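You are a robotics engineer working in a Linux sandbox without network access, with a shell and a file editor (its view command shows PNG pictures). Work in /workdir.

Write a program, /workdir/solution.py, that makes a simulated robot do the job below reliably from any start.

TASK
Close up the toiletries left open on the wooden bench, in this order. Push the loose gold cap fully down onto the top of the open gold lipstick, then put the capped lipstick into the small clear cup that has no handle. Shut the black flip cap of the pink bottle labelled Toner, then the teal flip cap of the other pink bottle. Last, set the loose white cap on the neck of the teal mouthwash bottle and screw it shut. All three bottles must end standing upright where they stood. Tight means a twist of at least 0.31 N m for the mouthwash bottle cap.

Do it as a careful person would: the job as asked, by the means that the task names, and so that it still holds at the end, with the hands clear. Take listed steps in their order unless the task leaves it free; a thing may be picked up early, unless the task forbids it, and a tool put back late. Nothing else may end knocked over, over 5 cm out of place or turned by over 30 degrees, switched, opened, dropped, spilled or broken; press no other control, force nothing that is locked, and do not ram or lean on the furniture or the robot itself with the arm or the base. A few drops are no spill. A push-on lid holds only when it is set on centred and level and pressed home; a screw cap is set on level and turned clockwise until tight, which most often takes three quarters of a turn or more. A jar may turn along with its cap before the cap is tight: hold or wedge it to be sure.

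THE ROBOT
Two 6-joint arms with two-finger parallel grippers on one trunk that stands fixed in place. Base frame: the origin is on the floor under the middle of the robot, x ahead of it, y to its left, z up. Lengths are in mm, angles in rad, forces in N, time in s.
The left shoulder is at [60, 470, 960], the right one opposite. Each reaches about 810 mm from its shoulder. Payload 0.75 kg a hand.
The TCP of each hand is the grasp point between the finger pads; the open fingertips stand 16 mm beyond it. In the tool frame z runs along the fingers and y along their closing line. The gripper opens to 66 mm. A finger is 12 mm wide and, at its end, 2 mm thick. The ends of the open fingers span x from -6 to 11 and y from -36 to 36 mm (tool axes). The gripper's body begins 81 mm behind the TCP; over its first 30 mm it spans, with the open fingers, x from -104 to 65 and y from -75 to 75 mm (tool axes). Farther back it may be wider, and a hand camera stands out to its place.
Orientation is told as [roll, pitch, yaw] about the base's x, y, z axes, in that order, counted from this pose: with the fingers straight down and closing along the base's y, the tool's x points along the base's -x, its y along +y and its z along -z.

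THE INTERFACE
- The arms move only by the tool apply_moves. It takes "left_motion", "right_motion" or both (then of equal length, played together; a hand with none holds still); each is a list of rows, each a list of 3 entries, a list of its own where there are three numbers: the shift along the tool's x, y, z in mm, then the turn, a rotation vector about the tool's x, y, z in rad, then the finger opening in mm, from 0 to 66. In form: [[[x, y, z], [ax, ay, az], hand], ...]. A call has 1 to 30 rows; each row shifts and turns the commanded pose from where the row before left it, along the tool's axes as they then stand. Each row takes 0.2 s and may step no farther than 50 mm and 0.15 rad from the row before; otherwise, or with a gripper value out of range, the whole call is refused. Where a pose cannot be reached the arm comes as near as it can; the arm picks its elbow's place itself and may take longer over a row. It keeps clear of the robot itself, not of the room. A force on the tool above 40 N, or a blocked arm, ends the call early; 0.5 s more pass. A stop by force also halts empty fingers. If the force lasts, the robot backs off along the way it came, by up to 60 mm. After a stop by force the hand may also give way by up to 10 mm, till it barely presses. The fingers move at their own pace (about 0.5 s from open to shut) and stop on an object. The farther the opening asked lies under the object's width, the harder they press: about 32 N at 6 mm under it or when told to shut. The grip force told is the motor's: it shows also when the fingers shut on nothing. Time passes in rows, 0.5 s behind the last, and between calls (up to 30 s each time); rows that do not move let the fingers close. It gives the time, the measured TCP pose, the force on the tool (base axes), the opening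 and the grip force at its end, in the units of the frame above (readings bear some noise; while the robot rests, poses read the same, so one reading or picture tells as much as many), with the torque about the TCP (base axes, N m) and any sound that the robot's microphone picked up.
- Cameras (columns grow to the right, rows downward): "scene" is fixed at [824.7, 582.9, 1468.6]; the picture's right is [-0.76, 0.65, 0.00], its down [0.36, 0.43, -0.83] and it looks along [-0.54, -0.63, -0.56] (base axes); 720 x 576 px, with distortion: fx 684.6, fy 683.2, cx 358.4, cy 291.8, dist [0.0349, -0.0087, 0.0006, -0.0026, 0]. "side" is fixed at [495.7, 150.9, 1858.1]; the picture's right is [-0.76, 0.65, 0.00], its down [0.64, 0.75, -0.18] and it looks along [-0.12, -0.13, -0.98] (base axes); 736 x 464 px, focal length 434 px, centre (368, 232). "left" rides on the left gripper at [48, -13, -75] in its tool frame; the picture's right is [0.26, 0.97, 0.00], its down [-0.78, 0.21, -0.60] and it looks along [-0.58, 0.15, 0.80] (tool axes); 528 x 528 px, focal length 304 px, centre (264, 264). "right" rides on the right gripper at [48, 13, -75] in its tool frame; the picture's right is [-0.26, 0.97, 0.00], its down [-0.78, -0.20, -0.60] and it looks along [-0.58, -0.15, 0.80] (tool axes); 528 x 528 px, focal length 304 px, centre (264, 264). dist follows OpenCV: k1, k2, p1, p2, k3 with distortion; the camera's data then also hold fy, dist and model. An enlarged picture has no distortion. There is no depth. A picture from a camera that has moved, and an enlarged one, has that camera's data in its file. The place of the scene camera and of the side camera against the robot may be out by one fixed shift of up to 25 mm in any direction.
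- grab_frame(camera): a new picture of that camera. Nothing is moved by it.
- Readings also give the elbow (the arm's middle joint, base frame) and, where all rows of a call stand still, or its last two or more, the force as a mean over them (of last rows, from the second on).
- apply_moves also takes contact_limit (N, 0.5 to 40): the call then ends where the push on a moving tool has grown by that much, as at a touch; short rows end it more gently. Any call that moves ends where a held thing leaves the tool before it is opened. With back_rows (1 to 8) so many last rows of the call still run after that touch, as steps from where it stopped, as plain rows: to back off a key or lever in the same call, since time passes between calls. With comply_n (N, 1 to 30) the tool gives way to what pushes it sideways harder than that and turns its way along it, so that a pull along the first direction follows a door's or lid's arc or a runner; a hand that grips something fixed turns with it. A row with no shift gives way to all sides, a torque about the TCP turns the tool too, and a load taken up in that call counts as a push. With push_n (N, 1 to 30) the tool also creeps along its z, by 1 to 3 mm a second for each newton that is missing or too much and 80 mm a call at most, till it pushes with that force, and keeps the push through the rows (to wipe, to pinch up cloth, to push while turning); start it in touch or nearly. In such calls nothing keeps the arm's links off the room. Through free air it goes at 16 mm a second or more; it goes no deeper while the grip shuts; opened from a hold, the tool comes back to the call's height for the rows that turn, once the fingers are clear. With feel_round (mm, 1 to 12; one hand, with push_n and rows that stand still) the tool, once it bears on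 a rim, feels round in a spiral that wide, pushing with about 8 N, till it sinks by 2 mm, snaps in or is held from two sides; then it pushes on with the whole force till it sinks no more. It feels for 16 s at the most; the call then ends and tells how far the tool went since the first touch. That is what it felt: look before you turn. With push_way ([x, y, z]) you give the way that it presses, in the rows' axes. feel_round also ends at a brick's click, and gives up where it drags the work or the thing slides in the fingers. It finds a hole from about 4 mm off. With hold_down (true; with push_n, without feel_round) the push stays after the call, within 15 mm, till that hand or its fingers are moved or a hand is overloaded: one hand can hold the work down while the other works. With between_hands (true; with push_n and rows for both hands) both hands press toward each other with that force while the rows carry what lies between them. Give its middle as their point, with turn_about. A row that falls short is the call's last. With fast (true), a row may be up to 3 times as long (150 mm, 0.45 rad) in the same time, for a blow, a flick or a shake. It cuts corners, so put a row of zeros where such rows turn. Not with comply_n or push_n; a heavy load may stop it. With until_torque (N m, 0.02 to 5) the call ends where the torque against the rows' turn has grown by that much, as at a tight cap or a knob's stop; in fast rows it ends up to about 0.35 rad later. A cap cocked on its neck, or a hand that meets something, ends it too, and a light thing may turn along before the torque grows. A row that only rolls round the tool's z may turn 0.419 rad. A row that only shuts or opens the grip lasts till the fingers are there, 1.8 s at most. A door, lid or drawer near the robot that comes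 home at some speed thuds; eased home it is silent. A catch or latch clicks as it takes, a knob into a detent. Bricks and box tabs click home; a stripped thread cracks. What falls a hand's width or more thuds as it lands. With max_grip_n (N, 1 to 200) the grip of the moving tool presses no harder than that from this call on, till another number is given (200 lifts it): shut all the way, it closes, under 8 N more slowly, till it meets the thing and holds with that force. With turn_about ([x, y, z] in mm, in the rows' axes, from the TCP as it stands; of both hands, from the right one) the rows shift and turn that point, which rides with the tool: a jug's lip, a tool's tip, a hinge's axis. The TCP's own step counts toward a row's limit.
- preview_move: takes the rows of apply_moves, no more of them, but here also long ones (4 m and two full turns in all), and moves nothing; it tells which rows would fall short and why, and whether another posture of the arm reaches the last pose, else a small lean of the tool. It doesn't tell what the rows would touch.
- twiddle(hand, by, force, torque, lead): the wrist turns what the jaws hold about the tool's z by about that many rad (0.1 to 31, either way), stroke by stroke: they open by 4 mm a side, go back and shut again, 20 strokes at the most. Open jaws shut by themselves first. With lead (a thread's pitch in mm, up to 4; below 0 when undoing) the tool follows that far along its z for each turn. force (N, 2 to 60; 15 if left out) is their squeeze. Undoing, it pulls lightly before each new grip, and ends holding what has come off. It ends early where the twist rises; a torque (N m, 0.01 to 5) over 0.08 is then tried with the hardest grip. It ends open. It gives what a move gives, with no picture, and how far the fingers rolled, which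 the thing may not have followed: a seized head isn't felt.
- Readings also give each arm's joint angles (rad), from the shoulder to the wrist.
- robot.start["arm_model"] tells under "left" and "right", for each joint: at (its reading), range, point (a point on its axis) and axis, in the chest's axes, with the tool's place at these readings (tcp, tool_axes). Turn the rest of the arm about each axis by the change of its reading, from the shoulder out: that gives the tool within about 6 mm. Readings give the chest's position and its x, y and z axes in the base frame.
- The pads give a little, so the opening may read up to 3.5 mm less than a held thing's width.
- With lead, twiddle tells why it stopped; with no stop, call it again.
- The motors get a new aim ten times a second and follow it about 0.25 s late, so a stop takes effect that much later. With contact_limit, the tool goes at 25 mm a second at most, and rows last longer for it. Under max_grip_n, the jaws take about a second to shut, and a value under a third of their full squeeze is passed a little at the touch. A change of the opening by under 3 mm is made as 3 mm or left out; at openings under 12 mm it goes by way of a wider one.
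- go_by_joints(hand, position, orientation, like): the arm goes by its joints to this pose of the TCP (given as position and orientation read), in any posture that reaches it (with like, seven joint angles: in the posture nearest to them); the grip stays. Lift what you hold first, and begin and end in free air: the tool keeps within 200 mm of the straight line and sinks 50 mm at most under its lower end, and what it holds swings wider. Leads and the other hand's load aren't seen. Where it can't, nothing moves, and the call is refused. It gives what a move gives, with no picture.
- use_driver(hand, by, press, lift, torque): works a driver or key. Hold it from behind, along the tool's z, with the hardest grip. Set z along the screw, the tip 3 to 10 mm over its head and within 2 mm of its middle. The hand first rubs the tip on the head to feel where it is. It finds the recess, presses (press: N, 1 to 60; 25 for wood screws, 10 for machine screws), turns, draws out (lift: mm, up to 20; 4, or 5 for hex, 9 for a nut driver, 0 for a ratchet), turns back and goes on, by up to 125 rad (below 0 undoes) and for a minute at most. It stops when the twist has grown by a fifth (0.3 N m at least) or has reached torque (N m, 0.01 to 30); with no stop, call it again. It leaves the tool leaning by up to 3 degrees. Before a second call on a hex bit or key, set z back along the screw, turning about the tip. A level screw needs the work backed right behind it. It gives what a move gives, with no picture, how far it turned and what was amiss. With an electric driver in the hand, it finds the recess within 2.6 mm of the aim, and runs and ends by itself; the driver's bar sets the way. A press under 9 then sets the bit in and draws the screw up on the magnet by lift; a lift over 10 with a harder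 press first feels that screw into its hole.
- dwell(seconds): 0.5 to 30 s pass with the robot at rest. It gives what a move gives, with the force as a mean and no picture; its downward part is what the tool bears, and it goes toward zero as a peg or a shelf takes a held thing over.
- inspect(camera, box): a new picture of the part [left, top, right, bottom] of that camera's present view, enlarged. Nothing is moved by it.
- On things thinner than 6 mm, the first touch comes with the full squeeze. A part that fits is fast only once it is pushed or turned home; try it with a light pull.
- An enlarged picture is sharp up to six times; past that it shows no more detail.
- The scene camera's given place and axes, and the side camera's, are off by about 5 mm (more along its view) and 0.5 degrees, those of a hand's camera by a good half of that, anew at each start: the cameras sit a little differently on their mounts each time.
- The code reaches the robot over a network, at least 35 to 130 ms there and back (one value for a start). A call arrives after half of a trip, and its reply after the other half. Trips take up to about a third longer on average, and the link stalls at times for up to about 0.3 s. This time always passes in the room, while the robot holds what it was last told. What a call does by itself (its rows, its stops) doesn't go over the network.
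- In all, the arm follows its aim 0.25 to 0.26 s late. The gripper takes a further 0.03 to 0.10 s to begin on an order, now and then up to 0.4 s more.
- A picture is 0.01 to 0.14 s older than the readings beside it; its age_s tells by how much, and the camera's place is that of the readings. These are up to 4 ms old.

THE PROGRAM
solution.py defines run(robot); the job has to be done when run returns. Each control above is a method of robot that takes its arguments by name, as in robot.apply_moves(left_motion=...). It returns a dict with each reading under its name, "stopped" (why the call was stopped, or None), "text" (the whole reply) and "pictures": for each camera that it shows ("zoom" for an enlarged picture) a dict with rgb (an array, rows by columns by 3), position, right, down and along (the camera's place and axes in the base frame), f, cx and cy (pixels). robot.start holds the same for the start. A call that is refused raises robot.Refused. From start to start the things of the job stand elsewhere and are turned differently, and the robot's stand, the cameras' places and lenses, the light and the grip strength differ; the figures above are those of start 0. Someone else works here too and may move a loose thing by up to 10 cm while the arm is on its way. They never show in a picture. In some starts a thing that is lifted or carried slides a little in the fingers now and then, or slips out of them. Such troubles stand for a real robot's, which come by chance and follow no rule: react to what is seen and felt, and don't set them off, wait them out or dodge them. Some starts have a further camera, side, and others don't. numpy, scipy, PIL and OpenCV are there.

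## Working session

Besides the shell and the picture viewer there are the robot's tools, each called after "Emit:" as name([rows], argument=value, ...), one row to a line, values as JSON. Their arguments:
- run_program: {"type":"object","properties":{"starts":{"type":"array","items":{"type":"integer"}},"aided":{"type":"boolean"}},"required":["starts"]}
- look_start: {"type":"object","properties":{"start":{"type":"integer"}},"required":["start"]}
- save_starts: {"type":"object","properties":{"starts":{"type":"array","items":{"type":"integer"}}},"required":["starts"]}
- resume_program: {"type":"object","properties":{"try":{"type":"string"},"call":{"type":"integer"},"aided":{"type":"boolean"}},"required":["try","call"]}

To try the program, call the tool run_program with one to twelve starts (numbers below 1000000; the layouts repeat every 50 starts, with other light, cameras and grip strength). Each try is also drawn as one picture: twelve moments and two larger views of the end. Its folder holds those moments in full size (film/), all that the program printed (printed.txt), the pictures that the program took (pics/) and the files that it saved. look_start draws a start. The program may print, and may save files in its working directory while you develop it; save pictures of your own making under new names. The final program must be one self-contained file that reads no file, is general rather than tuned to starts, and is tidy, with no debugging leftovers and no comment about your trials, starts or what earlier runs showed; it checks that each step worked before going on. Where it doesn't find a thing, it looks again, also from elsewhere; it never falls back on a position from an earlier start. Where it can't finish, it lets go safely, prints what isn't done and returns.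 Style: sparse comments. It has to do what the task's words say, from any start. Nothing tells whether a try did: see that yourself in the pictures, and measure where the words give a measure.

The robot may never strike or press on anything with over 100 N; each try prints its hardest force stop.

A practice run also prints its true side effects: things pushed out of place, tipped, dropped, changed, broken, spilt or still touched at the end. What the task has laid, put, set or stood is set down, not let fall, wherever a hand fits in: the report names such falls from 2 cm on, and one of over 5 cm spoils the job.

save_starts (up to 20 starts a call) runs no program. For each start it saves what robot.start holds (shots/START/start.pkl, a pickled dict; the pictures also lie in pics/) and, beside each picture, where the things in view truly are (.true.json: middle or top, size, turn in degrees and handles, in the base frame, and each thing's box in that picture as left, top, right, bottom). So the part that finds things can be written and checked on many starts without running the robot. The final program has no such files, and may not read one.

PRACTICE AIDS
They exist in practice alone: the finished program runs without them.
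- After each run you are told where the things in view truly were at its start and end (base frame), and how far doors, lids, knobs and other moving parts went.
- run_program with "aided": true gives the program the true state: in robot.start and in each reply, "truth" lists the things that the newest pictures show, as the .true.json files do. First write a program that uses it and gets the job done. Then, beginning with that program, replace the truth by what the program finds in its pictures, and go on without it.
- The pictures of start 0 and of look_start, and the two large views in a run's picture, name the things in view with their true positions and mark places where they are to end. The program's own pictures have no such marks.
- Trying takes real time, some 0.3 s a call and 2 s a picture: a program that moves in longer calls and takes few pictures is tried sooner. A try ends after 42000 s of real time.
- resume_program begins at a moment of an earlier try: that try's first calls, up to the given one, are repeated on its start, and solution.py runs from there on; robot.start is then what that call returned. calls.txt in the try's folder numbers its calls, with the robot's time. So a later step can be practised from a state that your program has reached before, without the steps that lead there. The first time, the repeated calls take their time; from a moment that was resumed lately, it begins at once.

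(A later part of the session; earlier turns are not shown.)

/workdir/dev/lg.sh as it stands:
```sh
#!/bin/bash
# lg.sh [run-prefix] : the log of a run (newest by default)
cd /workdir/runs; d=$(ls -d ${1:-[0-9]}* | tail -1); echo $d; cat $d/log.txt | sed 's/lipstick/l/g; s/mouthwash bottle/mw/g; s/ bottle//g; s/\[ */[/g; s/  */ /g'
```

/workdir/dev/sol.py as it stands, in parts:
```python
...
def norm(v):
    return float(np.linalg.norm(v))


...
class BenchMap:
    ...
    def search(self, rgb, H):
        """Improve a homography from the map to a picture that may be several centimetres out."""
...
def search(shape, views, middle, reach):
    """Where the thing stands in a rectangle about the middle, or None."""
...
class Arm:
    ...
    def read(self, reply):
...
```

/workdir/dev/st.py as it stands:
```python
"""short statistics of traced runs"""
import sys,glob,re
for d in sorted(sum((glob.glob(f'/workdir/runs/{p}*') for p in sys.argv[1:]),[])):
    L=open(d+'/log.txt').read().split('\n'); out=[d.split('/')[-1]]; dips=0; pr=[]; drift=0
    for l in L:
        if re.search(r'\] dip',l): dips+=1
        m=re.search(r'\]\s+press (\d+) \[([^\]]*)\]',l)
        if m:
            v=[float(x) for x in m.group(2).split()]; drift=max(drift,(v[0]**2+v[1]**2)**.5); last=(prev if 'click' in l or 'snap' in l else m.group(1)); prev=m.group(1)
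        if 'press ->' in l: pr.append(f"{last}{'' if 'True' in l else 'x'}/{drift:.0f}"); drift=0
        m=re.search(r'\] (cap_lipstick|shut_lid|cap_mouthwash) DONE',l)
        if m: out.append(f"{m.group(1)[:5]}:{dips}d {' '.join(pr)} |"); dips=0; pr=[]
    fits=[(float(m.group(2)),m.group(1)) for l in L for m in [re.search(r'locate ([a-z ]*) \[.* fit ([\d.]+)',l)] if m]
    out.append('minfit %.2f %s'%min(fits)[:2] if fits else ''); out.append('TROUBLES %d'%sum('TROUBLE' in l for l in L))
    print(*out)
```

Emit:
run_program(starts=[14,119,1020,50021,322,7423,624,999925], aided=false)

```text
start 14: the program ran to its end; ended at 485 s after 281 calls; force stops 0; side effects: none; picture: runs/026_start14/film.png
truly, at the start (base frame, mm): lipstick middle [406.0, 21.0, 884.0], turned -41.0 degrees; rinsing cup middle [404.0, 207.0, 898.0], turned 123.0 degrees; toner bottle lid middle [613.0, -70.0, 1009.0], turned to 100.0 degrees (shut 0.0, open 150.0); cleanser bottle lid middle [546.0, -300.0, 1016.0], turned to 100.0 degrees (shut 0.0, open 150.0); mouthwash bottle middle [427.0, -149.0, 934.0], turned -155.0 degrees; mouthwash bottle cap middle [430.0, -290.0, 858.0], turned 90.0 degrees; cleanser bottle middle [570.0, -300.0, 924.0], turned 90.0 degrees; bangle middle [670.0, 410.0, 853.0], turned 90.0 degrees; press-on nail stand middle [680.0, 550.0, 861.0], turned -90.0 degrees; toner bottle middle [590.0, -70.0, 921.0], turned -90.0 degrees; bangle middle [670.0, 335.0, 853.0], turned 90.0 degrees; lipstick cap middle [470.0, 120.0, 873.0], turned 90.0 degrees; press-on nail stand middle [680.0, 680.0, 861.0], turned -90.0 degrees
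truly, at the end (base frame, mm): lipstick middle [410.0, 201.0, 889.0], turned -26.0 degrees; rinsing cup middle [404.0, 207.0, 898.0], turned 123.0 degrees; toner bottle lid middle [589.0, -70.0, 995.0], turned to -0.0 degrees (shut 0.0, open 150.0); cleanser bottle lid middle [571.0, -300.0, 1002.0], turned to 0.0 degrees (shut 0.0, open 150.0); mouthwash bottle middle [422.0, -147.0, 934.0], turned -160.0 degrees; mouthwash bottle cap middle [422.0, -147.0, 1014.0], turned -158.0 degrees; lipstick cap middle [410.0, 201.0, 906.0], turned 36.0 degrees; cleanser bottle middle [570.0, -300.0, 925.0], turned 90.0 degrees
truly, parts that move: toner bottle lid turns from 0 (shut) to 150 (open) degrees: 100 at the start, -0 to 100 on the way, -0 at the end; cleanser bottle lid turns from 0 (shut) to 150 (open) degrees: 100 at the start, 0 to 100 on the way, 0 at the end; bath thermometer power button slides from 0 (shut) to 2 (open) mm: -0 at the start, -0 to -0 on the way, -0 at the end; wax heater dial turns from 0 (shut) to 140 (open) degrees: 0 at the start, 0 to 0 on the way, 0 at the end; label printer print button slides from 0 (shut) to 2 (open) mm: -0 at the start, -0 to -0 on the way, -0 at the end; steriliser box start button slides from 0 (shut) to 2 (open) mm: -0 at the start, -0 to -0 on the way, -0 at the end; brush washer power button slides from 0 (shut) to 2 (open) mm: -0 at the start, -0 to -0 on the way, -0 at the end; steriliser box lid turns from 0 (shut) to 105 (open) degrees: -0 at the start, -0 to -0 on the way, -0 at the end
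All done.

start 119: the program ran to its end; ended at 588 s after 343 calls; force stops 0; side effects: none; picture: runs/026_start119/film.png
truly, at the start (base frame, mm): lipstick middle [513.0, 208.0, 884.0], turned -97.0 degrees; rinsing cup middle [493.0, 336.0, 898.0], turned 179.0 degrees; toner bottle lid middle [613.0, 30.0, 1009.0], turned to 100.0 degrees (shut 0.0, open 150.0); cleanser bottle lid middle [546.0, -200.0, 1016.0], turned to 100.0 degrees (shut 0.0, open 150.0); mouthwash bottle middle [383.0, -45.0, 934.0], turned -46.0 degrees; mouthwash bottle cap middle [430.0, -190.0, 858.0], turned 90.0 degrees; lipstick cap middle [470.0, 220.0, 873.0], turned 90.0 degrees; cleanser bottle middle [570.0, -200.0, 924.0], turned 90.0 degrees; toner bottle middle [590.0, 30.0, 921.0], turned -90.0 degrees
truly, at the end (base frame, mm): lipstick middle [498.0, 335.0, 889.0], turned -85.0 degrees; rinsing cup middle [493.0, 336.0, 898.0], turned 179.0 degrees; toner bottle lid middle [589.0, 30.0, 995.0], turned to -0.0 degrees (shut 0.0, open 150.0); cleanser bottle lid middle [571.0, -200.0, 1002.0], turned to -0.0 degrees (shut 0.0, open 150.0); mouthwash bottle middle [382.0, -43.0, 934.0], turned -45.0 degrees; lipstick cap middle [498.0, 335.0, 906.0], turned 104.0 degrees; cleanser bottle middle [570.0, -200.0, 925.0], turned 90.0 degrees
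truly, parts that move: toner bottle lid turns from 0 (shut) to 150 (open) degrees: 100 at the start, -0 to 100 on the way, -0 at the end; cleanser bottle lid turns from 0 (shut) to 150 (open) degrees: 100 at the start, -0 to 100 on the way, -0 at the end; bath thermometer power button slides from 0 (shut) to 2 (open) mm: -0 at the start, -0 to -0 on the way, -0 at the end; wax heater dial turns from 0 (shut) to 140 (open) degrees: 0 at the start, 0 to 0 on the way, 0 at the end; label printer print button slides from 0 (shut) to 2 (open) mm: -0 at the start, -0 to -0 on the way, -0 at the end; steriliser box start button slides from 0 (shut) to 2 (open) mm: -0 at the start, -0 to -0 on the way, -0 at the end; brush washer power button slides from 0 (shut) to 2 (open) mm: -0 at the start, -0 to -0 on the way, -0 at the end; ultrasonic cleaner start button slides from 0 (shut) to 2 (open) mm: -0 at the start, -0 to -0 on the way, -0 at the end
All done.

start 1020: the program ran to its end; ended at 503 s after 287 calls; force stops 0; side effects: none; picture: runs/026_start1020/film.png
truly, at the start (base frame, mm): lipstick middle [539.0, 97.0, 884.0], turned -122.0 degrees; rinsing cup middle [483.0, 370.0, 898.0], turned -85.0 degrees; toner bottle lid middle [563.0, -20.0, 1009.0], turned to 100.0 degrees (shut 0.0, open 150.0); cleanser bottle lid middle [496.0, -250.0, 1016.0], turned to 100.0 degrees (shut 0.0, open 150.0); mouthwash bottle middle [471.0, -142.0, 934.0], turned 144.0 degrees; mouthwash bottle cap middle [380.0, -240.0, 858.0], turned 90.0 degrees; cleanser bottle middle [520.0, -250.0, 924.0], turned 90.0 degrees; lipstick cap middle [420.0, 170.0, 873.0], turned 90.0 degrees; toner bottle middle [540.0, -20.0, 921.0], turned -90.0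 degrees; nail buffer middle [610.0, -160.0, 861.0], turned 82.0 degrees; bath thermometer power button middle [585.0, 122.0, 865.0], slid to -0.0 (shut 0.0, open 2.0); bath thermometer middle [585.0, 40.0, 857.0], turned -90.0 degrees; blusher brush middle [600.0, -390.0, 863.0], turned 95.0 degrees
truly, at the end (base frame, mm): lipstick middle [499.0, 366.0, 889.0], turned -96.0 degrees; rinsing cup middle [483.0, 370.0, 898.0], turned -85.0 degrees; toner bottle lid middle [539.0, -20.0, 995.0], turned to -0.0 degrees (shut 0.0, open 150.0); cleanser bottle lid middle [520.0, -250.0, 1002.0], turned to -0.0 degrees (shut 0.0, open 150.0); mouthwash bottle middle [470.0, -142.0, 934.0], turned 147.0 degrees; lipstick cap middle [499.0, 366.0, 906.0], turned 117.0 degrees; cleanser bottle middle [520.0, -250.0, 925.0], turned 90.0 degrees; mouthwash bottle cap middle [470.0, -142.0, 1014.0], turned -162.0 degrees; blusher brush middle [600.0, -390.0, 863.0], turned 95.0 degrees; bangle middle [620.0, 460.0, 853.0], turned 90.0 degrees; rechargeable battery middle [600.0, -627.0, 857.0], turned 90.0 degrees; bangle middle [620.0, 385.0, 853.0], turned 90.0 degrees
truly, parts that move: toner bottle lid turns from 0 (shut) to 150 (open) degrees: 100 at the start, -0 to 100 on the way, -0 at the end; cleanser bottle lid turns from 0 (shut) to 150 (open) degrees: 100 at the start, -0 to 100 on the way, -0 at the end; bath thermometer power button slides from 0 (shut) to 2 (open) mm: -0 at the start, -0 to -0 on the way, -0 at the end; wax heater dial turns from 0 (shut) to 140 (open) degrees: 0 at the start, 0 to 0 on the way, 0 at the end; label printer print button slides from 0 (shut) to 2 (open) mm: -0 at the start, -0 to -0 on the way, -0 at the end; steriliser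 box start button slides from 0 (shut) to 2 (open) mm: -0 at the start, -0 to -0 on the way, -0 at the end; brush washer power button slides from 0 (shut) to 2 (open) mm: -0 at the start, -0 to -0 on the way, -0 at the end; steriliser box lid turns from 0 (shut) to 105 (open) degrees: -0 at the start, -0 to -0 on the way, -0 at the end
All done.

start 50021: the program ran to its end; ended at 491 s after 285 calls; force stops 0; side effects: none; picture: runs/026_start50021/film.png
truly, at the start (base frame, mm): lipstick middle [357.0, 127.0, 884.0], turned -9.0 degrees; rinsing cup middle [505.0, 215.0, 898.0], turned 43.0 degrees; toner bottle lid middle [563.0, 80.0, 1009.0], turned to 100.0 degrees (shut 0.0, open 150.0); cleanser bottle lid middle [496.0, -150.0, 1016.0], turned to 100.0 degrees (shut 0.0, open 150.0); mouthwash bottle middle [444.0, -55.0, 934.0], turned -56.0 degrees; mouthwash bottle cap middle [380.0, -140.0, 858.0], turned 90.0 degrees; lipstick cap middle [420.0, 270.0, 873.0], turned 90.0 degrees; toner bottle middle [540.0, 80.0, 921.0], turned -90.0 degrees; cleanser bottle middle [520.0, -150.0, 924.0], turned 90.0 degrees; bath thermometer power button middle [585.0, 222.0, 865.0], slid to -0.0 (shut 0.0, open 2.0); bath thermometer middle [585.0, 140.0, 857.0], turned -90.0 degrees
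truly, at the end (base frame, mm): lipstick middle [511.0, 212.0, 889.0], turned 11.0 degrees; rinsing cup middle [505.0, 215.0, 898.0], turned 43.0 degrees; toner bottle lid middle [539.0, 80.0, 995.0], turned to -0.0 degrees (shut 0.0, open 150.0); cleanser bottle lid middle [521.0, -150.0, 1002.0], turned to -0.0 degrees (shut 0.0, open 150.0); mouthwash bottle middle [439.0, -52.0, 934.0], turned -61.0 degrees; lipstick cap middle [511.0, 212.0, 906.0], turned 90.0 degrees; rechargeable battery middle [600.0, -527.0, 857.0], turned 90.0 degrees; rechargeable battery middle [600.0, -553.0, 857.0], turned 90.0 degrees; rechargeable battery middle [600.0, -579.0, 857.0], turned 90.0 degrees; bangle middle [620.0, 485.0, 853.0], turned 90.0 degrees; rechargeable battery middle [600.0, -605.0, 857.0], turned 90.0 degrees; bangle middle [620.0, 560.0, 853.0], turned 90.0 degrees; cleanser bottle middle [520.0, -150.0, 925.0], turned 90.0 degrees
truly, parts that move: toner bottle lid turns from 0 (shut) to 150 (open) degrees: 100 at the start, -0 to 100 on the way, -0 at the end; cleanser bottle lid turns from 0 (shut) to 150 (open) degrees: 100 at the start, -0 to 100 on the way, -0 at the end; bath thermometer power button slides from 0 (shut) to 2 (open) mm: -0 at the start, -0 to -0 on the way, -0 at the end; wax heater dial turns from 0 (shut) to 140 (open) degrees: 0 at the start, 0 to 0 on the way, 0 at the end; label printer print button slides from 0 (shut) to 2 (open) mm: -0 at the start, -0 to -0 on the way, -0 at the end; brush washer power button slides from 0 (shut) to 2 (open) mm: -0 at the start, -0 to -0 on the way, -0 at the end; steriliser box start button slides from 0 (shut) to 2 (open) mm: -0 at the start, -0 to -0 on the way, -0 at the end; battery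 tester test button slides from 0 (shut) to 2 (open) mm: -0 at the start, -0 to -0 on the way, -0 at the end
All done.

start 322: the program ran to its end; ended at 486 s after 273 calls; force stops 0; side effects: none; picture: runs/026_start322/film.png
truly, at the start (base frame, mm): lipstick middle [477.0, 83.0, 884.0], turned 143.0 degrees; rinsing cup middle [524.0, 284.0, 898.0], turned -4.0 degrees; toner bottle lid middle [563.0, -70.0, 1009.0], turned to 100.0 degrees (shut 0.0, open 150.0); cleanser bottle lid middle [496.0, -300.0, 1016.0], turned to 100.0 degrees (shut 0.0, open 150.0); mouthwash bottle middle [345.0, -173.0, 934.0], turned -104.0 degrees; mouthwash bottle cap middle [380.0, -290.0, 858.0], turned 90.0 degrees; cleanser bottle middle [520.0, -300.0, 924.0], turned 90.0 degrees; toner bottle middle [540.0, -70.0, 921.0], turned -90.0 degrees
truly, at the end (base frame, mm): lipstick middle [531.0, 282.0, 889.0], turned 166.0 degrees; rinsing cup middle [524.0, 284.0, 898.0], turned -4.0 degrees; toner bottle lid middle [539.0, -70.0, 995.0], turned to -0.0 degrees (shut 0.0, open 150.0); cleanser bottle lid middle [521.0, -300.0, 1002.0], turned to -0.0 degrees (shut 0.0, open 150.0); mouthwash bottle middle [342.0, -173.0, 934.0], turned -109.0 degrees; mouthwash bottle cap middle [342.0, -173.0, 1014.0], turned -177.0 degrees; cleanser bottle middle [520.0, -300.0, 924.0], turned 90.0 degrees; lipstick cap middle [531.0, 282.0, 906.0], turned 111.0 degrees; blusher brush middle [600.0, -440.0, 863.0], turned 95.0 degrees; bangle middle [620.0, 410.0, 853.0], turned 90.0 degrees; bangle middle [620.0, 335.0, 853.0], turned 90.0 degrees
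truly, parts that move: toner bottle lid turns from 0 (shut) to 150 (open) degrees: 100 at the start, -0 to 100 on the way, -0 at the end; cleanser bottle lid turns from 0 (shut) to 150 (open) degrees: 100 at the start, -0 to 100 on the way, -0 at the end; bath thermometer power button slides from 0 (shut) to 2 (open) mm: -0 at the start, -0 to -0 on the way, -0 at the end; wax heater dial turns from 0 (shut) to 140 (open) degrees: 0 at the start, 0 to 0 on the way, 0 at the end; label printer print button slides from 0 (shut) to 2 (open) mm: -0 at the start, -0 to -0 on the way, -0 at the end; steriliser box start button slides from 0 (shut) to 2 (open) mm: -0 at the start, -0 to -0 on the way, -0 at the end; steriliser box lid turns from 0 (shut) to 105 (open) degrees: -0 at the start, -0 to -0 on the way, -0 at the end; brush washer power button slides from 0 (shut) to 2 (open) mm: -0 at the start, -0 to -0 on the way, -0 at the end
All done.

start 7423: the program ran to its end; ended at 526 s after 311 calls; force stops 0; side effects: none; picture: runs/026_start7423/film.png
truly, at the start (base frame, mm): lipstick middle [437.0, 100.0, 884.0], turned -114.0 degrees; rinsing cup middle [443.0, 250.0, 898.0], turned 57.0 degrees; toner bottle lid middle [613.0, -20.0, 1009.0], turned to 100.0 degrees (shut 0.0, open 150.0); cleanser bottle lid middle [546.0, -250.0, 1016.0], turned to 100.0 degrees (shut 0.0, open 150.0); mouthwash bottle middle [483.0, -135.0, 934.0], turned 99.0 degrees; lipstick cap middle [470.0, 170.0, 873.0], turned 90.0 degrees; mouthwash bottle cap middle [430.0, -240.0, 858.0], turned 90.0 degrees; toner bottle middle [590.0, -20.0, 921.0], turned -90.0 degrees; cleanser bottle middle [570.0, -250.0, 924.0], turned 90.0 degrees
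truly, at the end (base frame, mm): lipstick middle [443.0, 250.0, 889.0], turned -99.0 degrees; rinsing cup middle [443.0, 250.0, 898.0], turned 57.0 degrees; toner bottle lid middle [589.0, -20.0, 995.0], turned to -0.0 degrees (shut 0.0, open 150.0); cleanser bottle lid middle [571.0, -250.0, 1002.0], turned to -0.0 degrees (shut 0.0, open 150.0); mouthwash bottle middle [480.0, -134.0, 934.0], turned 99.0 degrees; lipstick cap middle [443.0, 250.0, 906.0], turned 122.0 degrees; mouthwash bottle cap middle [480.0, -134.0, 1014.0], turned -88.0 degrees; cleanser bottle middle [570.0, -250.0, 925.0], turned 90.0 degrees
truly, parts that move: toner bottle lid turns from 0 (shut) to 150 (open) degrees: 100 at the start, -0 to 100 on the way, -0 at the end; cleanser bottle lid turns from 0 (shut) to 150 (open) degrees: 100 at the start, -0 to 100 on the way, -0 at the end; bath thermometer power button slides from 0 (shut) to 2 (open) mm: -0 at the start, -0 to -0 on the way, -0 at the end; wax heater dial turns from 0 (shut) to 140 (open) degrees: 0 at the start, 0 to 0 on the way, 0 at the end; label printer print button slides from 0 (shut) to 2 (open) mm: -0 at the start, -0 to -0 on the way, -0 at the end; steriliser box start button slides from 0 (shut) to 2 (open) mm: -0 at the start, -0 to -0 on the way, -0 at the end; ultrasonic cleaner start button slides from 0 (shut) to 2 (open) mm: -0 at the start, -0 to -0 on the way, -0 at the end; brush washer power button slides from 0 (shut) to 2 (open) mm: -0 at the start, -0 to -0 on the way, -0 at the end
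All done.

start 624: the program ran to its end; ended at 556 s after 306 calls; force stops 0; side effects: none; picture: runs/026_start624/film.png
truly, at the start (base frame, mm): lipstick middle [467.0, 84.0, 884.0], turned 40.0 degrees; rinsing cup middle [468.0, 282.0, 898.0], turned -116.0 degrees; toner bottle lid middle [563.0, -20.0, 1009.0], turned to 100.0 degrees (shut 0.0, open 150.0); cleanser bottle lid middle [496.0, -250.0, 1016.0], turned to 100.0 degrees (shut 0.0, open 150.0); mouthwash bottle middle [423.0, -13.0, 934.0], turned 19.0 degrees; lipstick cap middle [420.0, 170.0, 873.0], turned 90.0 degrees; mouthwash bottle cap middle [380.0, -240.0, 858.0], turned 90.0 degrees; toner bottle middle [540.0, -20.0, 921.0], turned -90.0 degrees; cleanser bottle middle [520.0, -250.0, 924.0], turned 90.0 degrees; bath thermometer power button middle [585.0, 122.0, 865.0], slid to -0.0 (shut 0.0, open 2.0); bath thermometer middle [585.0, 40.0, 857.0], turned -90.0 degrees; nail buffer middle [610.0, -160.0, 861.0], turned 82.0 degrees
truly, at the end (base frame, mm): lipstick middle [476.0, 278.0, 889.0], turned 70.0 degrees; rinsing cup middle [468.0, 282.0, 898.0], turned -116.0 degrees; toner bottle lid middle [539.0, -20.0, 995.0], turned to -0.0 degrees (shut 0.0, open 150.0); cleanser bottle lid middle [520.0, -250.0, 1002.0], turned to -0.0 degrees (shut 0.0, open 150.0); mouthwash bottle middle [424.0, -17.0, 934.0], turned 22.0 degrees; lipstick cap middle [476.0, 278.0, 906.0], turned 105.0 degrees; cleanser bottle middle [520.0, -250.0, 925.0], turned 90.0 degrees; blusher brush middle [600.0, -390.0, 863.0], turned 95.0 degrees; bangle middle [620.0, 460.0, 853.0], turned 90.0 degrees; bangle middle [620.0, 385.0, 853.0], turned 90.0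 degrees; rechargeable battery middle [600.0, -627.0, 857.0], turned 90.0 degrees; press-on nail stand middle [630.0, 600.0, 861.0], turned -90.0 degrees
truly, parts that move: toner bottle lid turns from 0 (shut) to 150 (open) degrees: 100 at the start, -0 to 100 on the way, -0 at the end; cleanser bottle lid turns from 0 (shut) to 150 (open) degrees: 100 at the start, -0 to 100 on the way, -0 at the end; bath thermometer power button slides from 0 (shut) to 2 (open) mm: -0 at the start, -0 to -0 on the way, -0 at the end; wax heater dial turns from 0 (shut) to 140 (open) degrees: 0 at the start, 0 to 0 on the way, 0 at the end; label printer print button slides from 0 (shut) to 2 (open) mm: -0 at the start, -0 to -0 on the way, -0 at the end; steriliser box start button slides from 0 (shut) to 2 (open) mm: -0 at the start, -0 to -0 on the way, -0 at the end; brush washer power button slides from 0 (shut) to 2 (open) mm: -0 at the start, -0 to -0 on the way, -0 at the end; steriliser box lid turns from 0 (shut) to 105 (open) degrees: -0 at the start, -0 to -0 on the way, -0 at the end
All done.

start 999925: the program ran to its end; ended at 449 s after 257 calls; force stops 0; side effects: none; picture: runs/026_start999925/film.png
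truly, at the start (base frame, mm): lipstick middle [366.0, 131.0, 884.0], turned -63.0 degrees; rinsing cup middle [492.0, 222.0, 898.0], turned -101.0 degrees; toner bottle lid middle [563.0, -20.0, 1009.0], turned to 100.0 degrees (shut 0.0, open 150.0); cleanser bottle lid middle [496.0, -250.0, 1016.0], turned to 100.0 degrees (shut 0.0, open 150.0); mouthwash bottle middle [436.0, -166.0, 934.0], turned -88.0 degrees; lipstick cap middle [420.0, 170.0, 873.0], turned 90.0 degrees; mouthwash bottle cap middle [380.0, -240.0, 858.0], turned 90.0 degrees; toner bottle middle [540.0, -20.0, 921.0], turned -90.0 degrees; cleanser bottle middle [520.0, -250.0, 924.0], turned 90.0 degrees; bath thermometer power button middle [585.0, 122.0, 865.0], slid to -0.0 (shut 0.0, open 2.0); bath thermometer middle [585.0, 40.0, 857.0], turned -90.0 degrees; nail buffer middle [610.0, -160.0, 861.0], turned 82.0 degrees
truly, at the end (base frame, mm): lipstick middle [492.0, 223.0, 889.0], turned -46.0 degrees; rinsing cup middle [492.0, 222.0, 898.0], turned -101.0 degrees; toner bottle lid middle [539.0, -20.0, 995.0], turned to -0.0 degrees (shut 0.0, open 150.0); cleanser bottle lid middle [521.0, -250.0, 1002.0], turned to -0.0 degrees (shut 0.0, open 150.0); mouthwash bottle middle [433.0, -168.0, 934.0], turned -88.0 degrees; mouthwash bottle cap middle [433.0, -168.0, 1014.0], turned -137.0 degrees; cleanser bottle middle [520.0, -250.0, 925.0], turned 90.0 degrees; lipstick cap middle [492.0, 223.0, 906.0], turned 43.0 degrees; blusher brush middle [600.0, -390.0, 863.0], turned 95.0 degrees; bangle middle [620.0, 460.0, 853.0], turned 90.0 degrees; rechargeable battery middle [600.0, -627.0, 857.0], turned 90.0 degrees; bangle middle [620.0, 385.0, 853.0], turned 90.0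 degrees
truly, parts that move: toner bottle lid turns from 0 (shut) to 150 (open) degrees: 100 at the start, -0 to 100 on the way, -0 at the end; cleanser bottle lid turns from 0 (shut) to 150 (open) degrees: 100 at the start, 0 to 100 on the way, -0 at the end; bath thermometer power button slides from 0 (shut) to 2 (open) mm: -0 at the start, -0 to -0 on the way, -0 at the end; wax heater dial turns from 0 (shut) to 140 (open) degrees: 0 at the start, 0 to 0 on the way, 0 at the end; label printer print button slides from 0 (shut) to 2 (open) mm: -0 at the start, -0 to -0 on the way, -0 at the end; steriliser box start button slides from 0 (shut) to 2 (open) mm: -0 at the start, -0 to -0 on the way, -0 at the end; brush washer power button slides from 0 (shut) to 2 (open) mm: -0 at the start, -0 to -0 on the way, -0 at the end; steriliser box lid turns from 0 (shut) to 105 (open) degrees: -0 at the start, -0 to -0 on the way, -0 at the end
All done.
```

```bash
cd /workdir/dev; python3 st.py 026; for r in 026_start7423 026_start999925; do ./lg.sh $r | grep -A60 "plan_hold" | cut -c1-130 | grep -v "^$" | awk 'NR<12 || /roll/ || /release/' | tail -42; done
```

```text
026_start1020 cap_l:1d 13/2 | shut_:1d 9/3 | shut_:1d 13/1 | cap_m:1d 4x/0 | minfit 0.49 mouthwash bottle TROUBLES 0
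026_start119 cap_l:1d 7/2 | shut_:1d 7/1 | shut_:1d 9/2 | cap_m:4d 4x/0 | minfit 0.54 mouthwash bottle TROUBLES 0
026_start14 cap_l:1d 5/1 | shut_:1d 9/4 | shut_:1d 7/2 | cap_m:2d 4x/0 | minfit 0.52 mouthwash bottle TROUBLES 0
026_start322 cap_l:1d 11/2 | shut_:1d 13/3 | shut_:1d 5/2 | cap_m:1d 4x/0 | minfit 0.54 mouthwash bottle TROUBLES 0
026_start50021 cap_l:1d 11/1 | shut_:1d 5/3 | shut_:1d 5/2 | cap_m:1d 4x/1 | minfit 0.57 mouthwash bottle TROUBLES 0
026_start624 cap_l:1d 9/1 | shut_:1d 3/2 | shut_:1d 17/1 | cap_m:1d 4x/0 | minfit 0.51 mouthwash bottle TROUBLES 0
026_start7423 cap_l:1d 5/0 | shut_:1d 7/2 | shut_:1d 5/1 | cap_m:1d 4x/0 | minfit 0.56 toner bottle TROUBLES 0
026_start999925 cap_l:1d 7/1 | shut_:1d 9/3 | shut_:1d 9/2 | cap_m:1d 4x/0 | minfit 0.50 mouthwash bottle TROUBLES 0
[212 400] roll q5 -2.36 Mz 0.02 other -0.14 op 28.1 [462.1 -156. 1016.5] 
[213 401] roll q5 -2.22 Mz 0.02 other -0.13 op 28.1 [462.2 -156.2 1016.6] 
[214 402] roll q5 -2.08 Mz 0.0 other -0.16 op 28.1 [462.2 -156.2 1016.7] 
[215 402] roll q5 -1.94 Mz 0.07 other -0.2 op 28.1 [462.7 -156.7 1016.6] 
[216 404] roll q5 -1.81 Mz -0.01 other -0.14 op 28.1 [462.6 -156.6 1016.7] 
[217 404] roll q5 -1.66 Mz 0.03 other -0.13 op 28.1 [462.8 -156.7 1016.1] 
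[218 405] roll q5 -1.53 Mz 0.03 other -0.13 op 28.1 [462.7 -156.7 1016.2] 
[219 406] roll q5 -1.38 Mz 0.02 other -0.1 op 28.1 [462.7 -156.7 1016.2] 
[220 407] roll q5 -1.24 Mz -0.02 other -0.13 op 28.1 [462.6 -156.7 1016.3] 
[221 408] roll q5 -1.10 Mz 0.04 other -0.15 op 28.1 [462.5 -156.7 1016.3] 
[222 409] roll q5 -0.96 Mz 0.02 other -0.12 op 28.1 [462.3 -156.6 1016.3] 
[223 410] roll q5 -0.82 Mz 0.01 other -0.02 op 28.1 [462.4 -156.8 1017.1] 
[224 411] roll q5 -0.68 Mz 0.05 other -0.05 op 28.1 [461.9 -155.9 1017.1] 
[225 412] roll q5 -0.54 Mz 0.06 other -0.02 op 28.1 [462.1 -156.7 1018.2] 
[226 414] roll q5 -0.40 Mz 0.0 other -0.07 op 28.1 [461.8 -156.2 1018.6] 
[227 415] roll q5 -0.26 Mz 0.04 other -0.02 op 28.1 [462.1 -156. 1017.6] 
[228 416] roll q5 -0.12 Mz 0.06 other -0.04 op 28.1 [462. -155.8 1017.2] 
[229 417] roll q5 0.02 Mz 0.01 other -0.13 op 28.1 [461.8 -155.8 1017.6] 
[230 418] roll q5 0.16 Mz 0.06 other 0.0 op 28.1 [461.3 -155.6 1017.6] 
[231 419] roll q5 0.30 Mz 0.05 other -0.07 op 28.1 [461.3 -155.7 1018.9] 
[232 420] roll q5 0.44 Mz 0.05 other -0.07 op 28.1 [461.6 -154.9 1017.7] 
[233 421] roll q5 0.57 Mz -0.01 other -0.06 op 28.1 [461.1 -155.2 1017.7] 
[234 422] roll q5 0.72 Mz 0.07 other -0.06 op 28.1 [461. -154.8 1018.4] 
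[235 423] roll q5 0.86 Mz 0.08 other 0.0 op 28.1 [460.6 -154.9 1018.4] 
[236 424] roll q5 1.00 Mz 0.03 other -0.04 op 28.1 [461.5 -154.7 1016.8] 
[237 425] roll q5 1.14 Mz -0.01 other 0.02 op 28.1 [461.2 -154.7 1016.8] 
[238 426] roll q5 1.27 Mz 0.04 other 0.01 op 28.1 [461.1 -154.7 1017. ] 
[239 427] roll q5 1.41 Mz 0.02 other 0.09 op 28.1 [461. -154.7 1017. ] 
[240 428] roll q5 1.55 Mz 0.05 other 0.0 op 28.1 [461.6 -154.8 1018.1] 
[241 429] roll q5 1.70 Mz 0.04 other 0.05 op 28.1 [461.3 -155.1 1018.9] 
[242 430] roll q5 1.84 Mz 0.06 other 0.04 op 28.1 [461.2 -155.1 1020.7] 
[243 431] roll q5 1.98 Mz 0.01 other 0.09 op 28.1 [461.6 -155.1 1020.7] 
[244 432] roll q5 2.11 Mz 0.03 other 0.02 op 28.1 [461.5 -155. 1020.7] 
[245 433] roll q5 2.26 Mz 0.03 other 0.01 op 28.1 [461.8 -154.9 1019.6] 
[246 434] roll q5 2.40 Mz 0.01 other 0.06 op 28.1 [461.9 -155.2 1019.6] 
[247 435] roll q5 2.54 Mz 0.01 other 0.05 op 28.1 [461.9 -155.2 1019.5] 
[249 437] release op 45.1 
[251 446] roll q5 -2.46 Mz -0.02 other -0.03 op 45.1 [462.3 -155.4 1020.4] 
[254 450] roll q5 -2.37 Mz 0.09 other 0.07 op 28.3 [461.9 -155.9 1013.8] 
[255 451] roll q5 -2.23 Mz 0.07 other 0.07 op 28.3 [462.1 -156. 1013.9] 
[256 452] roll q5 -2.09 Mz 0.08 other 0.01 op 28.3 [462.2 -156.1 1014. ] 
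[257 453] roll q5 -1.95 Mz 0.05 other 0.02 op 28.3 [462.3 -156.2 1014. ] 
[203 379] locate mw cap [435.3 -173.1] moved [-1. 0.1] err [nan nan nan] fit 0.91 seen True 
[204 383] glide r to [435.3 -173.1 167.5] miss [0.1 -0.1 0.6] ang 0.2 
[205 385] settle r to [435.3 -173.1 164.5] miss [0.2 -0. 0.1] ang 0.1 
[207 387] roll q5 -2.27 Mz 0.07 other -0.04 op 28.2 [435.4 -173. 1014.9] 
[208 388] roll q5 -2.13 Mz 0.06 other -0.01 op 28.2 [435.4 -173. 1014.9] 
[209 389] roll q5 -2.00 Mz 0.09 other -0.01 op 28.2 [435.3 -173. 1014.9] 
[210 390] roll q5 -1.85 Mz 0.08 other -0.01 op 28.2 [435.3 -172.9 1014.9] 
[211 391] roll q5 -1.72 Mz 0.09 other -0.03 op 28.2 [435.3 -172.9 1015. ] 
[212 392] roll q5 -1.57 Mz 0.05 other 0.0 op 28.2 [435.3 -172.9 1015. ] 
[213 393] roll q5 -1.43 Mz 0.06 other -0.02 op 28.2 [435.3 -172.9 1014.9] 
[214 394] roll q5 -1.30 Mz 0.09 other -0.02 op 28.2 [435.2 -173. 1014.9] 
[215 395] roll q5 -1.15 Mz 0.04 other -0.01 op 28.2 [435.2 -173.1 1014.9] 
[216 396] roll q5 -1.01 Mz 0.03 other -0.03 op 28.2 [435.2 -173.1 1014.9] 
[217 397] roll q5 -0.88 Mz 0.06 other -0.01 op 28.2 [435.1 -173. 1014.9] 
[218 398] roll q5 -0.73 Mz 0.03 other -0.02 op 28.2 [435.1 -173.1 1014.8] 
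[219 399] roll q5 -0.59 Mz 0.04 other -0.02 op 28.2 [435.1 -173.1 1014.9] 
[220 400] roll q5 -0.45 Mz 0.03 other -0.04 op 28.2 [435.1 -173.1 1014.9] 
[221 401] roll q5 -0.32 Mz 0.07 other -0.07 op 28.2 [435.1 -173. 1015. ] 
[222 402] roll q5 -0.17 Mz 0.07 other -0.08 op 28.2 [435.1 -173.1 1015. ] 
[223 403] roll q5 -0.03 Mz 0.04 other -0.05 op 28.2 [435.1 -173.1 1015. ] 
[224 404] roll q5 0.10 Mz 0.09 other -0.04 op 28.2 [435.1 -173. 1015.1] 
[225 405] roll q5 0.24 Mz 0.07 other -0.04 op 28.2 [435.1 -173.1 1015.1] 
[226 406] roll q5 0.38 Mz 0.08 other -0.08 op 28.2 [435.1 -173.1 1015.1] 
[227 407] roll q5 0.53 Mz 0.05 other -0.06 op 28.2 [435. -173.1 1015.1] 
[228 408] roll q5 0.66 Mz 0.06 other -0.09 op 28.2 [435. -173.1 1015.1] 
[229 409] roll q5 0.80 Mz 0.08 other -0.05 op 28.2 [435.1 -173.2 1015.3] 
[230 410] roll q5 0.95 Mz 0.04 other -0.08 op 28.2 [435.2 -173.2 1015.4] 
[231 411] roll q5 1.09 Mz 0.06 other -0.01 op 28.2 [435.1 -173.2 1015.3] 
[232 412] roll q5 1.22 Mz 0.02 other -0.06 op 28.2 [435.1 -173.2 1015.3] 
[233 412] roll q5 1.37 Mz 0.07 other -0.02 op 28.2 [435.1 -173.2 1015.3] 
[234 414] roll q5 1.51 Mz 0.09 other -0.01 op 28.2 [435.1 -173.2 1015.3] 
[235 414] roll q5 1.65 Mz 0.08 other -0.04 op 28.2 [435.1 -173.2 1015.4] 
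[236 416] roll q5 1.78 Mz 0.09 other -0.04 op 28.2 [435.1 -173.2 1015.4] 
[237 416] roll q5 1.92 Mz 0.23 other -0.11 op 28.2 [435.1 -173.2 1015.5] 
[238 417] roll q5 1.96 Mz 0.29 other -0.18 op 28.2 [435.2 -173.2 1015.5] 
[239 418] roll q5 2.01 Mz 0.35 other -0.19 op 28.2 [435.2 -173.2 1015.5] 
[240 419] roll q5 2.06 Mz 0.37 other -0.21 op 28.2 [435.1 -173.2 1015.5] 
[241 420] roll q5 2.10 Mz 0.47 other -0.24 op 28.2 [435.1 -173.2 1015.5] 
[243 422] release op 45.2 
[247 430] release op 66.0 
[252 438] release op 66.0 
[257 449] release op 57.1 
```

```bash
cd /workdir/dev; ./lg.sh 026_start7423 | grep -A200 "cap_mouthwash DONE" | cut -c1-150 | awk 'NR<20 || NR>52'; ls ../runs/026_start7423 | tr '\n' ' '
```

```text
[185 345] cap_mouthwash DONE ========== 
[186 351] travel r to [310. -469.9 290. ] miss [-0.2 0.6 -0.7] ang 0.2 
[186 351] plan_hold left [array([479.2, -136.1, 850.7]), array([459.2, -156.1, 850.7])] 
[190 360] travel l to [479.2 -136.1 90. ] miss [0.2 1.2 2.2] ang 0.4 
[192 360] locate mw [479.2 -136.1] moved [0. 0.] err [nan nan nan] fit 0.57 seen True 
[195 367] settle l to [479.2 -136.1 90. ] miss [-0.4 0.6 -0.5] ang 0.3 
[196 370] glide l to [479.2 -136.1 90. ] miss [0.2 -0.3 0.2] ang 0.3 
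[197 372] grasp mw op 55.9 at [91.2 -0. 25.9] lean 1.35 
[198 374] glide l to [479.2 -136. 10. ] miss [2.1 -2.1 3.5] ang 0.8 
[199 375] glide l to [479.2 -136. 10. ] miss [1.2 -0.8 1.7] ang 0.5 
[200 377] glide l to [479.2 -136. 10. ] miss [1.3 0.3 1.9] ang 0.4 
[201 378] glide l to [479.2 -136. 10. ] miss [0.7 -0.4 1.1] ang 0.3 
[202 381] glide l to [459.2 -156.1 10. ] miss [-0.3 0.4 -3.4] ang 0.3 
[202 381] settle l to [459.2 -156.1 7. ] miss [-0.3 0.4 -0.4] ang 0.3 
[203 383] glide l to [459.2 -156.1 0. ] miss [0.3 1.8 0.3] ang 0.3 
[204 384] carry DONE ========== 
[206 392] travel r to [461.6 -154.6 194.4] miss [0.9 0.2 0.1] ang 0.3 
[208 392] locate mw cap [462.4 -155.9] moved [0.8 -1.3] err [nan nan nan] fit 0.69 seen True 
[209 396] glide r to [462.4 -155.9 167.5] miss [1.2 -0.8 -0.8] ang 0.2 
[244 432] roll q5 2.11 Mz 0.03 other 0.02 op 28.1 [461.5 -155. 1020.7] 
[245 433] roll q5 2.26 Mz 0.03 other 0.01 op 28.1 [461.8 -154.9 1019.6] 
[246 434] roll q5 2.40 Mz 0.01 other 0.06 op 28.1 [461.9 -155.2 1019.6] 
[247 435] roll q5 2.54 Mz 0.01 other 0.05 op 28.1 [461.9 -155.2 1019.5] 
[249 437] release op 45.1 
[251 446] roll q5 -2.46 Mz -0.02 other -0.03 op 45.1 [462.3 -155.4 1020.4] 
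[252 448] settle r to [462.4 -155.9 162.5] miss [-0.3 0.3 1.5] ang 0.3 
[254 450] roll q5 -2.37 Mz 0.09 other 0.07 op 28.3 [461.9 -155.9 1013.8] 
[255 451] roll q5 -2.23 Mz 0.07 other 0.07 op 28.3 [462.1 -156. 1013.9] 
[256 452] roll q5 -2.09 Mz 0.08 other 0.01 op 28.3 [462.2 -156.1 1014. ] 
[257 453] roll q5 -1.95 Mz 0.05 other 0.02 op 28.3 [462.3 -156.2 1014. ] 
[258 454] roll q5 -1.81 Mz 0.08 other -0.01 op 28.3 [462.3 -156.3 1014. ] 
[259 455] roll q5 -1.67 Mz 0.04 other 0.02 op 28.3 [462.3 -156.3 1013.9] 
[260 456] roll q5 -1.53 Mz 0.06 other -0.05 op 28.3 [462.3 -156.4 1013.9] 
[261 457] roll q5 -1.39 Mz 0.08 other 0.05 op 28.3 [462.3 -156.4 1013.9] 
[262 458] roll q5 -1.25 Mz 0.05 other -0.06 op 28.3 [462.1 -156.4 1013.9] 
[263 459] roll q5 -1.11 Mz 0.09 other -0.1 op 28.3 [462.1 -156.4 1013.9] 
[264 460] roll q5 -0.97 Mz 0.05 other -0.08 op 28.3 [462. -156.4 1013.9] 
[265 461] roll q5 -0.83 Mz 0.07 other -0.06 op 28.3 [462. -156.3 1013.9] 
[266 462] roll q5 -0.69 Mz 0.06 other -0.04 op 28.3 [461.9 -156.3 1013.9] 
[267 463] roll q5 -0.55 Mz 0.07 other -0.03 op 28.3 [461.8 -156.2 1013.9] 
[268 464] roll q5 -0.41 Mz 0.08 other -0.04 op 28.3 [461.7 -156. 1013.9] 
[269 465] roll q5 -0.27 Mz 0.08 other 0.01 op 28.3 [461.6 -155.9 1013.9] 
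[270 466] roll q5 -0.13 Mz 0.06 other 0.01 op 28.3 [461.5 -155.8 1013.9] 
[271 467] roll q5 0.01 Mz 0.05 other 0.0 op 28.3 [461.2 -155.7 1013.9] 
[272 468] roll q5 0.15 Mz 0.07 other -0.02 op 28.3 [461.1 -155.6 1013.9] 
[273 469] roll q5 0.29 Mz 0.05 other -0.01 op 28.3 [461. -155.5 1013.9] 
[274 470] roll q5 0.43 Mz 0.05 other 0.01 op 28.3 [460.9 -155.3 1014. ] 
[275 471] roll q5 0.57 Mz 0.05 other 0.0 op 28.3 [460.8 -155.2 1014.1] 
[276 472] roll q5 0.71 Mz 0.08 other 0.02 op 28.3 [461. -155.1 1014.1] 
[277 473] roll q5 0.85 Mz 0.05 other 0.03 op 28.3 [460.9 -155. 1014.2] 
[278 474] roll q5 0.99 Mz 0.06 other -0.01 op 28.3 [460.9 -154.9 1014.2] 
[279 475] roll q5 1.13 Mz 0.03 other -0.03 op 28.3 [460.9 -154.8 1014.2] 
[280 476] roll q5 1.27 Mz 0.06 other -0.01 op 28.3 [460.8 -154.7 1014.1] 
[281 477] roll q5 1.41 Mz 0.02 other -0.02 op 28.3 [460.9 -154.6 1014. ] 
[282 478] roll q5 1.55 Mz 0.07 other -0.05 op 28.3 [460.9 -154.6 1013.9] 
[283 479] roll q5 1.69 Mz 0.05 other -0.01 op 28.3 [460.7 -154.4 1013.7] 
[284 480] roll q5 1.82 Mz 0.21 other -0.19 op 28.3 [460.8 -154.4 1013.6] 
[285 480] roll q5 1.87 Mz 0.27 other -0.22 op 28.3 [460.3 -154.8 1013.7] 
[286 481] roll q5 1.91 Mz 0.32 other -0.17 op 28.3 [460.3 -154.8 1013.7] 
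[287 482] roll q5 1.96 Mz 0.42 other -0.22 op 28.3 [460.3 -154.8 1013.8] 
[288 483] roll q5 2.00 Mz 0.45 other -0.27 op 28.3 [460.4 -154.7 1013.8] 
[290 485] release op 45.3 
[290 485] tighten DONE ========== 
[291 487] rise 30 op 45.3 
[292 491] travel r to [310. -469.9 290. ] miss [0.1 0.6 0. ] ang 0.2 
[293 493] glide l to [461.7 -155.3 12.6] miss [2.1 -0.4 4.4] ang 0.7 
[294 494] glide l to [461.7 -155.3 12.6] miss [1.7 -1. 4.1] ang 0.8 
[295 496] glide l to [461.7 -155.3 12.6] miss [-0.7 0.5 -4.1] ang 0.4 
[296 498] glide l to [461.7 -155.3 12.6] miss [0.3 0. 0.5] ang 0.2 
[297 500] glide l to [479.2 -136.1 10.1] miss [0.6 0.5 -2.3] ang 0.3 
[297 500] settle l to [479.2 -136.1 7.1] miss [0.6 0.5 0.7] ang 0.3 
[298 503] glide l to [479.2 -136.1 0.1] miss [0.1 -0.2 -0.2] ang 0.2 
[299 504] carry DONE ========== 
[301 506] release op 65.9 
[302 511] glide l to [478.5 -136.8 90.1] miss [-0.3 -0.9 -1.9] ang 0.5 
[304 511] locate mw [479. -135.9] moved [0. 0.] err [nan nan nan] fit 0.59 seen True 
[304 511] screw_mouthwash DONE ========== 
[306 514] release op 65.9 
[309 523] travel l to [310. 470.1 290. ] miss [-0.1 0.4 1.9] ang 0.7 
[311 526] release op 57.3 
[311 526] withdraw DONE ========== 
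[311 526] END 
L052.jpg L055.jpg L065.jpg L068.jpg L082.jpg L085.jpg L100.jpg L112.jpg L123.jpg L128.jpg L140.jpg L151.jpg L155.jpg L158.jpg L167.jpg L174.jpg L185.jpg L192.jpg L208.jpg L304.jpg calls.txt film film.png log.txt pics printed.txt solution.py tape.pkl 
```

```bash
cd /workdir/dev; cat > /tmp/x.py <<'E'
import sys,glob,re
import numpy as np
for d in sorted(sum((glob.glob(f'/workdir/runs/{p}*') for p in sys.argv[1:]),[])):
    L=open(d+'/log.txt').read().split('\n'); mv=[]; held=[]
    for l in L:
        m=re.search(r'locate ([a-z ]*) \[.*?moved \[([^\]]*)\]',l)
        if m: mv.append((np.linalg.norm([float(x) for x in m.group(2).split()]),m.group(1)))
        m=re.search(r'held at \[([^\]]*)\] lean (\S+)',l)
        if m: v=[float(x) for x in m.group(1).split()]; held.append(f'{v[0]:.0f},{v[2]:.0f}/{float(m.group(2)):.0f}')
        m=re.search(r'grasp .* at \[([^\]]*)\] lean (\S+)',l)
        if m: v=[float(x) for x in m.group(1).split()]; held.append(f'|G {v[0]:.0f},{v[2]:.0f}/{float(m.group(2))*57.3:.0f}')
    print(d[-12:],'%.1f %s'%max(mv),*held[:-1])
E
python3 /tmp/x.py 023 024 026
```

```text
/023_start10 5.0 mouthwash bottle |G 4,47/0 4,48/-1 4,47/-1 4,76/-1 4,76/-1 |G 9,19/34 9,20/-34 9,20/-34
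s/023_start9 9.0 toner bottle |G 6,46/6 6,47/-8 6,47/-8 9,75/-7 9,75/-7 |G 8,20/31 8,21/-31 8,21/-31 8,21/-31 8,21/-31 8,21/-31 8,21/-31 8,21/-31 8,21/-31 8,21/-30 8,21/-30 8,21/-30 8,21/-30
/024_start11 3.9 mouthwash bottle cap |G 10,47/10 10,46/-11 10,46/-11 15,74/-11 15,74/-11 |G 9,20/34 10,19/-34 9,19/-33
/024_start12 2.6 mouthwash bottle cap |G 11,46/14 11,46/-14 11,46/-15 17,73/-14 17,73/-14 |G 5,22/10 6,23/-9 5,23/-8
/024_start13 3.6 mouthwash bottle cap |G 18,44/24 19,44/-25 19,44/-25 30,69/-25 30,69/-24 |G 6,20/21 7,20/-20 7,20/-21
/024_start14 2.5 mouthwash bottle cap |G 9,47/10 9,48/-11 9,48/-11 14,76/-11 14,76/-11 |G 5,21/7 4,21/-6
/024_start15 2.7 mouthwash bottle cap |G 4,47/0 4,47/-1 4,47/-1 4,76/-1 4,76/-1 |G 8,20/28 8,20/-27 8,20/-27 8,20/-27 8,20/-27 8,20/-26 8,20/-26 8,20/-26
/024_start16 3.1 toner bottle |G 13,45/17 12,47/-18 13,47/-18 20,74/-17 20,74/-17 |G 7,20/24 7,22/-24 7,22/-24 7,22/-24 7,22/-24
/024_start17 0.8 mouthwash bottle cap |G 13,46/17 13,46/-18 14,46/-18 21,73/-17 21,73/-17 |G 6,20/14 5,21/-13 5,21/-13
/024_start18 3.3 mouthwash bottle cap |G 4,46/0 4,47/-1 4,47/-1 3,75/-0 3,75/-0 |G 9,20/31 8,20/-31 9,22/-30
26_start1020 3.1 mouthwash bottle cap |G 20,43/28 19,43/-26 19,42/-26 31,68/-26 31,68/-26 |G 7,21/14 7,21/-13 7,20/-13
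026_start119 2.2 mouthwash bottle cap |G 5,48/3 4,50/-5 5,49/-4 6,77/-4 6,76/-4 |G 6,21/17 6,21/-17 6,21/-18 6,21/-17 6,21/-17 7,20/-18
/026_start14 2.4 mouthwash bottle cap |G 9,46/10 9,47/-11 9,47/-11 14,74/-11 14,74/-11 |G 4,21/7 4,21/-6 4,21/-6 4,21/-6
026_start322 3.4 mouthwash bottle cap |G 10,47/11 10,48/-12 11,47/-12 14,76/-10 14,76/-10 |G 3,20/0 4,19/1 4,19/1
6_start50021 2.6 mouthwash bottle cap |G 7,47/7 7,47/-8 7,47/-8 10,75/-7 10,75/-7 |G 7,20/24 8,19/-24 8,19/-24
026_start624 1.5 mouthwash bottle cap |G 12,47/14 12,47/-14 12,47/-14 19,74/-14 19,75/-14 |G 7,20/28 7,19/-28 7,19/-27
26_start7423 2.6 toner bottle |G 4,47/0 4,47/-0 4,47/-1 3,76/-0 3,76/-1 |G 6,21/17 6,20/-18 6,20/-17
_start999925 1.9 mouthwash bottle cap |G 3,48/0 3,48/-0 3,48/-1 3,77/-1 3,76/-0 |G 6,20/14 6,19/-13 6,19/-14
```

```bash
cd /workdir/dev; cat > /tmp/x.py <<'E'
import sys,glob,re
for d in sorted(sum((glob.glob(f'/workdir/runs/{p}*') for p in sys.argv[1:]),[])):
    seen={}
    for l in open(d+'/log.txt'):
        m=re.search(r'locate ([a-z ]*) \[([^\]]*)\]',l)
        if m: seen.setdefault(m.group(1),[round(float(x)) for x in m.group(2).split()])
    print(d[-12:],*[f"{k.replace('bottle','').replace('mouthwash','mw').replace('lipstick','l')}{v}" for k,v in seen.items()])
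E
python3 /tmp/x.py 026; cat ../runs/026_start14/calls.txt | head -20
```

```text
26_start1020 l cap[425, 165] l[543, 90] rinsing cup[491, 364] toner [542, -26] cleanser [519, -256] mw  cap[380, -244] mw [472, -147]
026_start119 l cap[472, 221] l[515, 209] rinsing cup[496, 337] toner [591, 30] cleanser [570, -200] mw  cap[430, -189] mw [384, -44]
/026_start14 l cap[475, 121] l[411, 22] rinsing cup[408, 208] toner [596, -67] cleanser [578, -297] mw  cap[437, -288] mw [433, -148]
026_start322 l cap[410, 127] l[468, 90] rinsing cup[514, 292] toner [532, -62] cleanser [514, -292] mw  cap[374, -283] mw [338, -166]
6_start50021 l cap[425, 270] l[362, 126] rinsing cup[510, 215] toner [545, 81] cleanser [525, -150] mw  cap[385, -141] mw [449, -56]
026_start624 l cap[422, 166] l[469, 80] rinsing cup[470, 278] toner [542, -24] cleanser [521, -254] mw  cap[382, -244] mw [425, -17]
26_start7423 l cap[470, 167] l[437, 97] rinsing cup[444, 247] toner [588, -21] cleanser [567, -253] mw  cap[427, -242] mw [481, -138]
_start999925 l cap[425, 165] l[371, 126] rinsing cup[498, 216] toner [544, -26] cleanser [521, -256] mw  cap[381, -245] mw [438, -171]
1 0.9 s go_by_joints
2 3.1 s apply_moves
3 4.0 s apply_moves
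4 4.8 s go_by_joints
5 8.0 s apply_moves
6 9.0 s apply_moves
7 9.0 s grab_frame
8 9.1 s inspect
9 9.2 s inspect
10 9.3 s inspect
11 9.4 s inspect
12 9.4 s inspect
13 9.5 s inspect
14 9.6 s inspect
15 9.7 s inspect
16 9.7 s inspect
17 12.8 s apply_moves
18 12.9 s grab_frame
19 15.5 s apply_moves
20 15.6 s grab_frame
```

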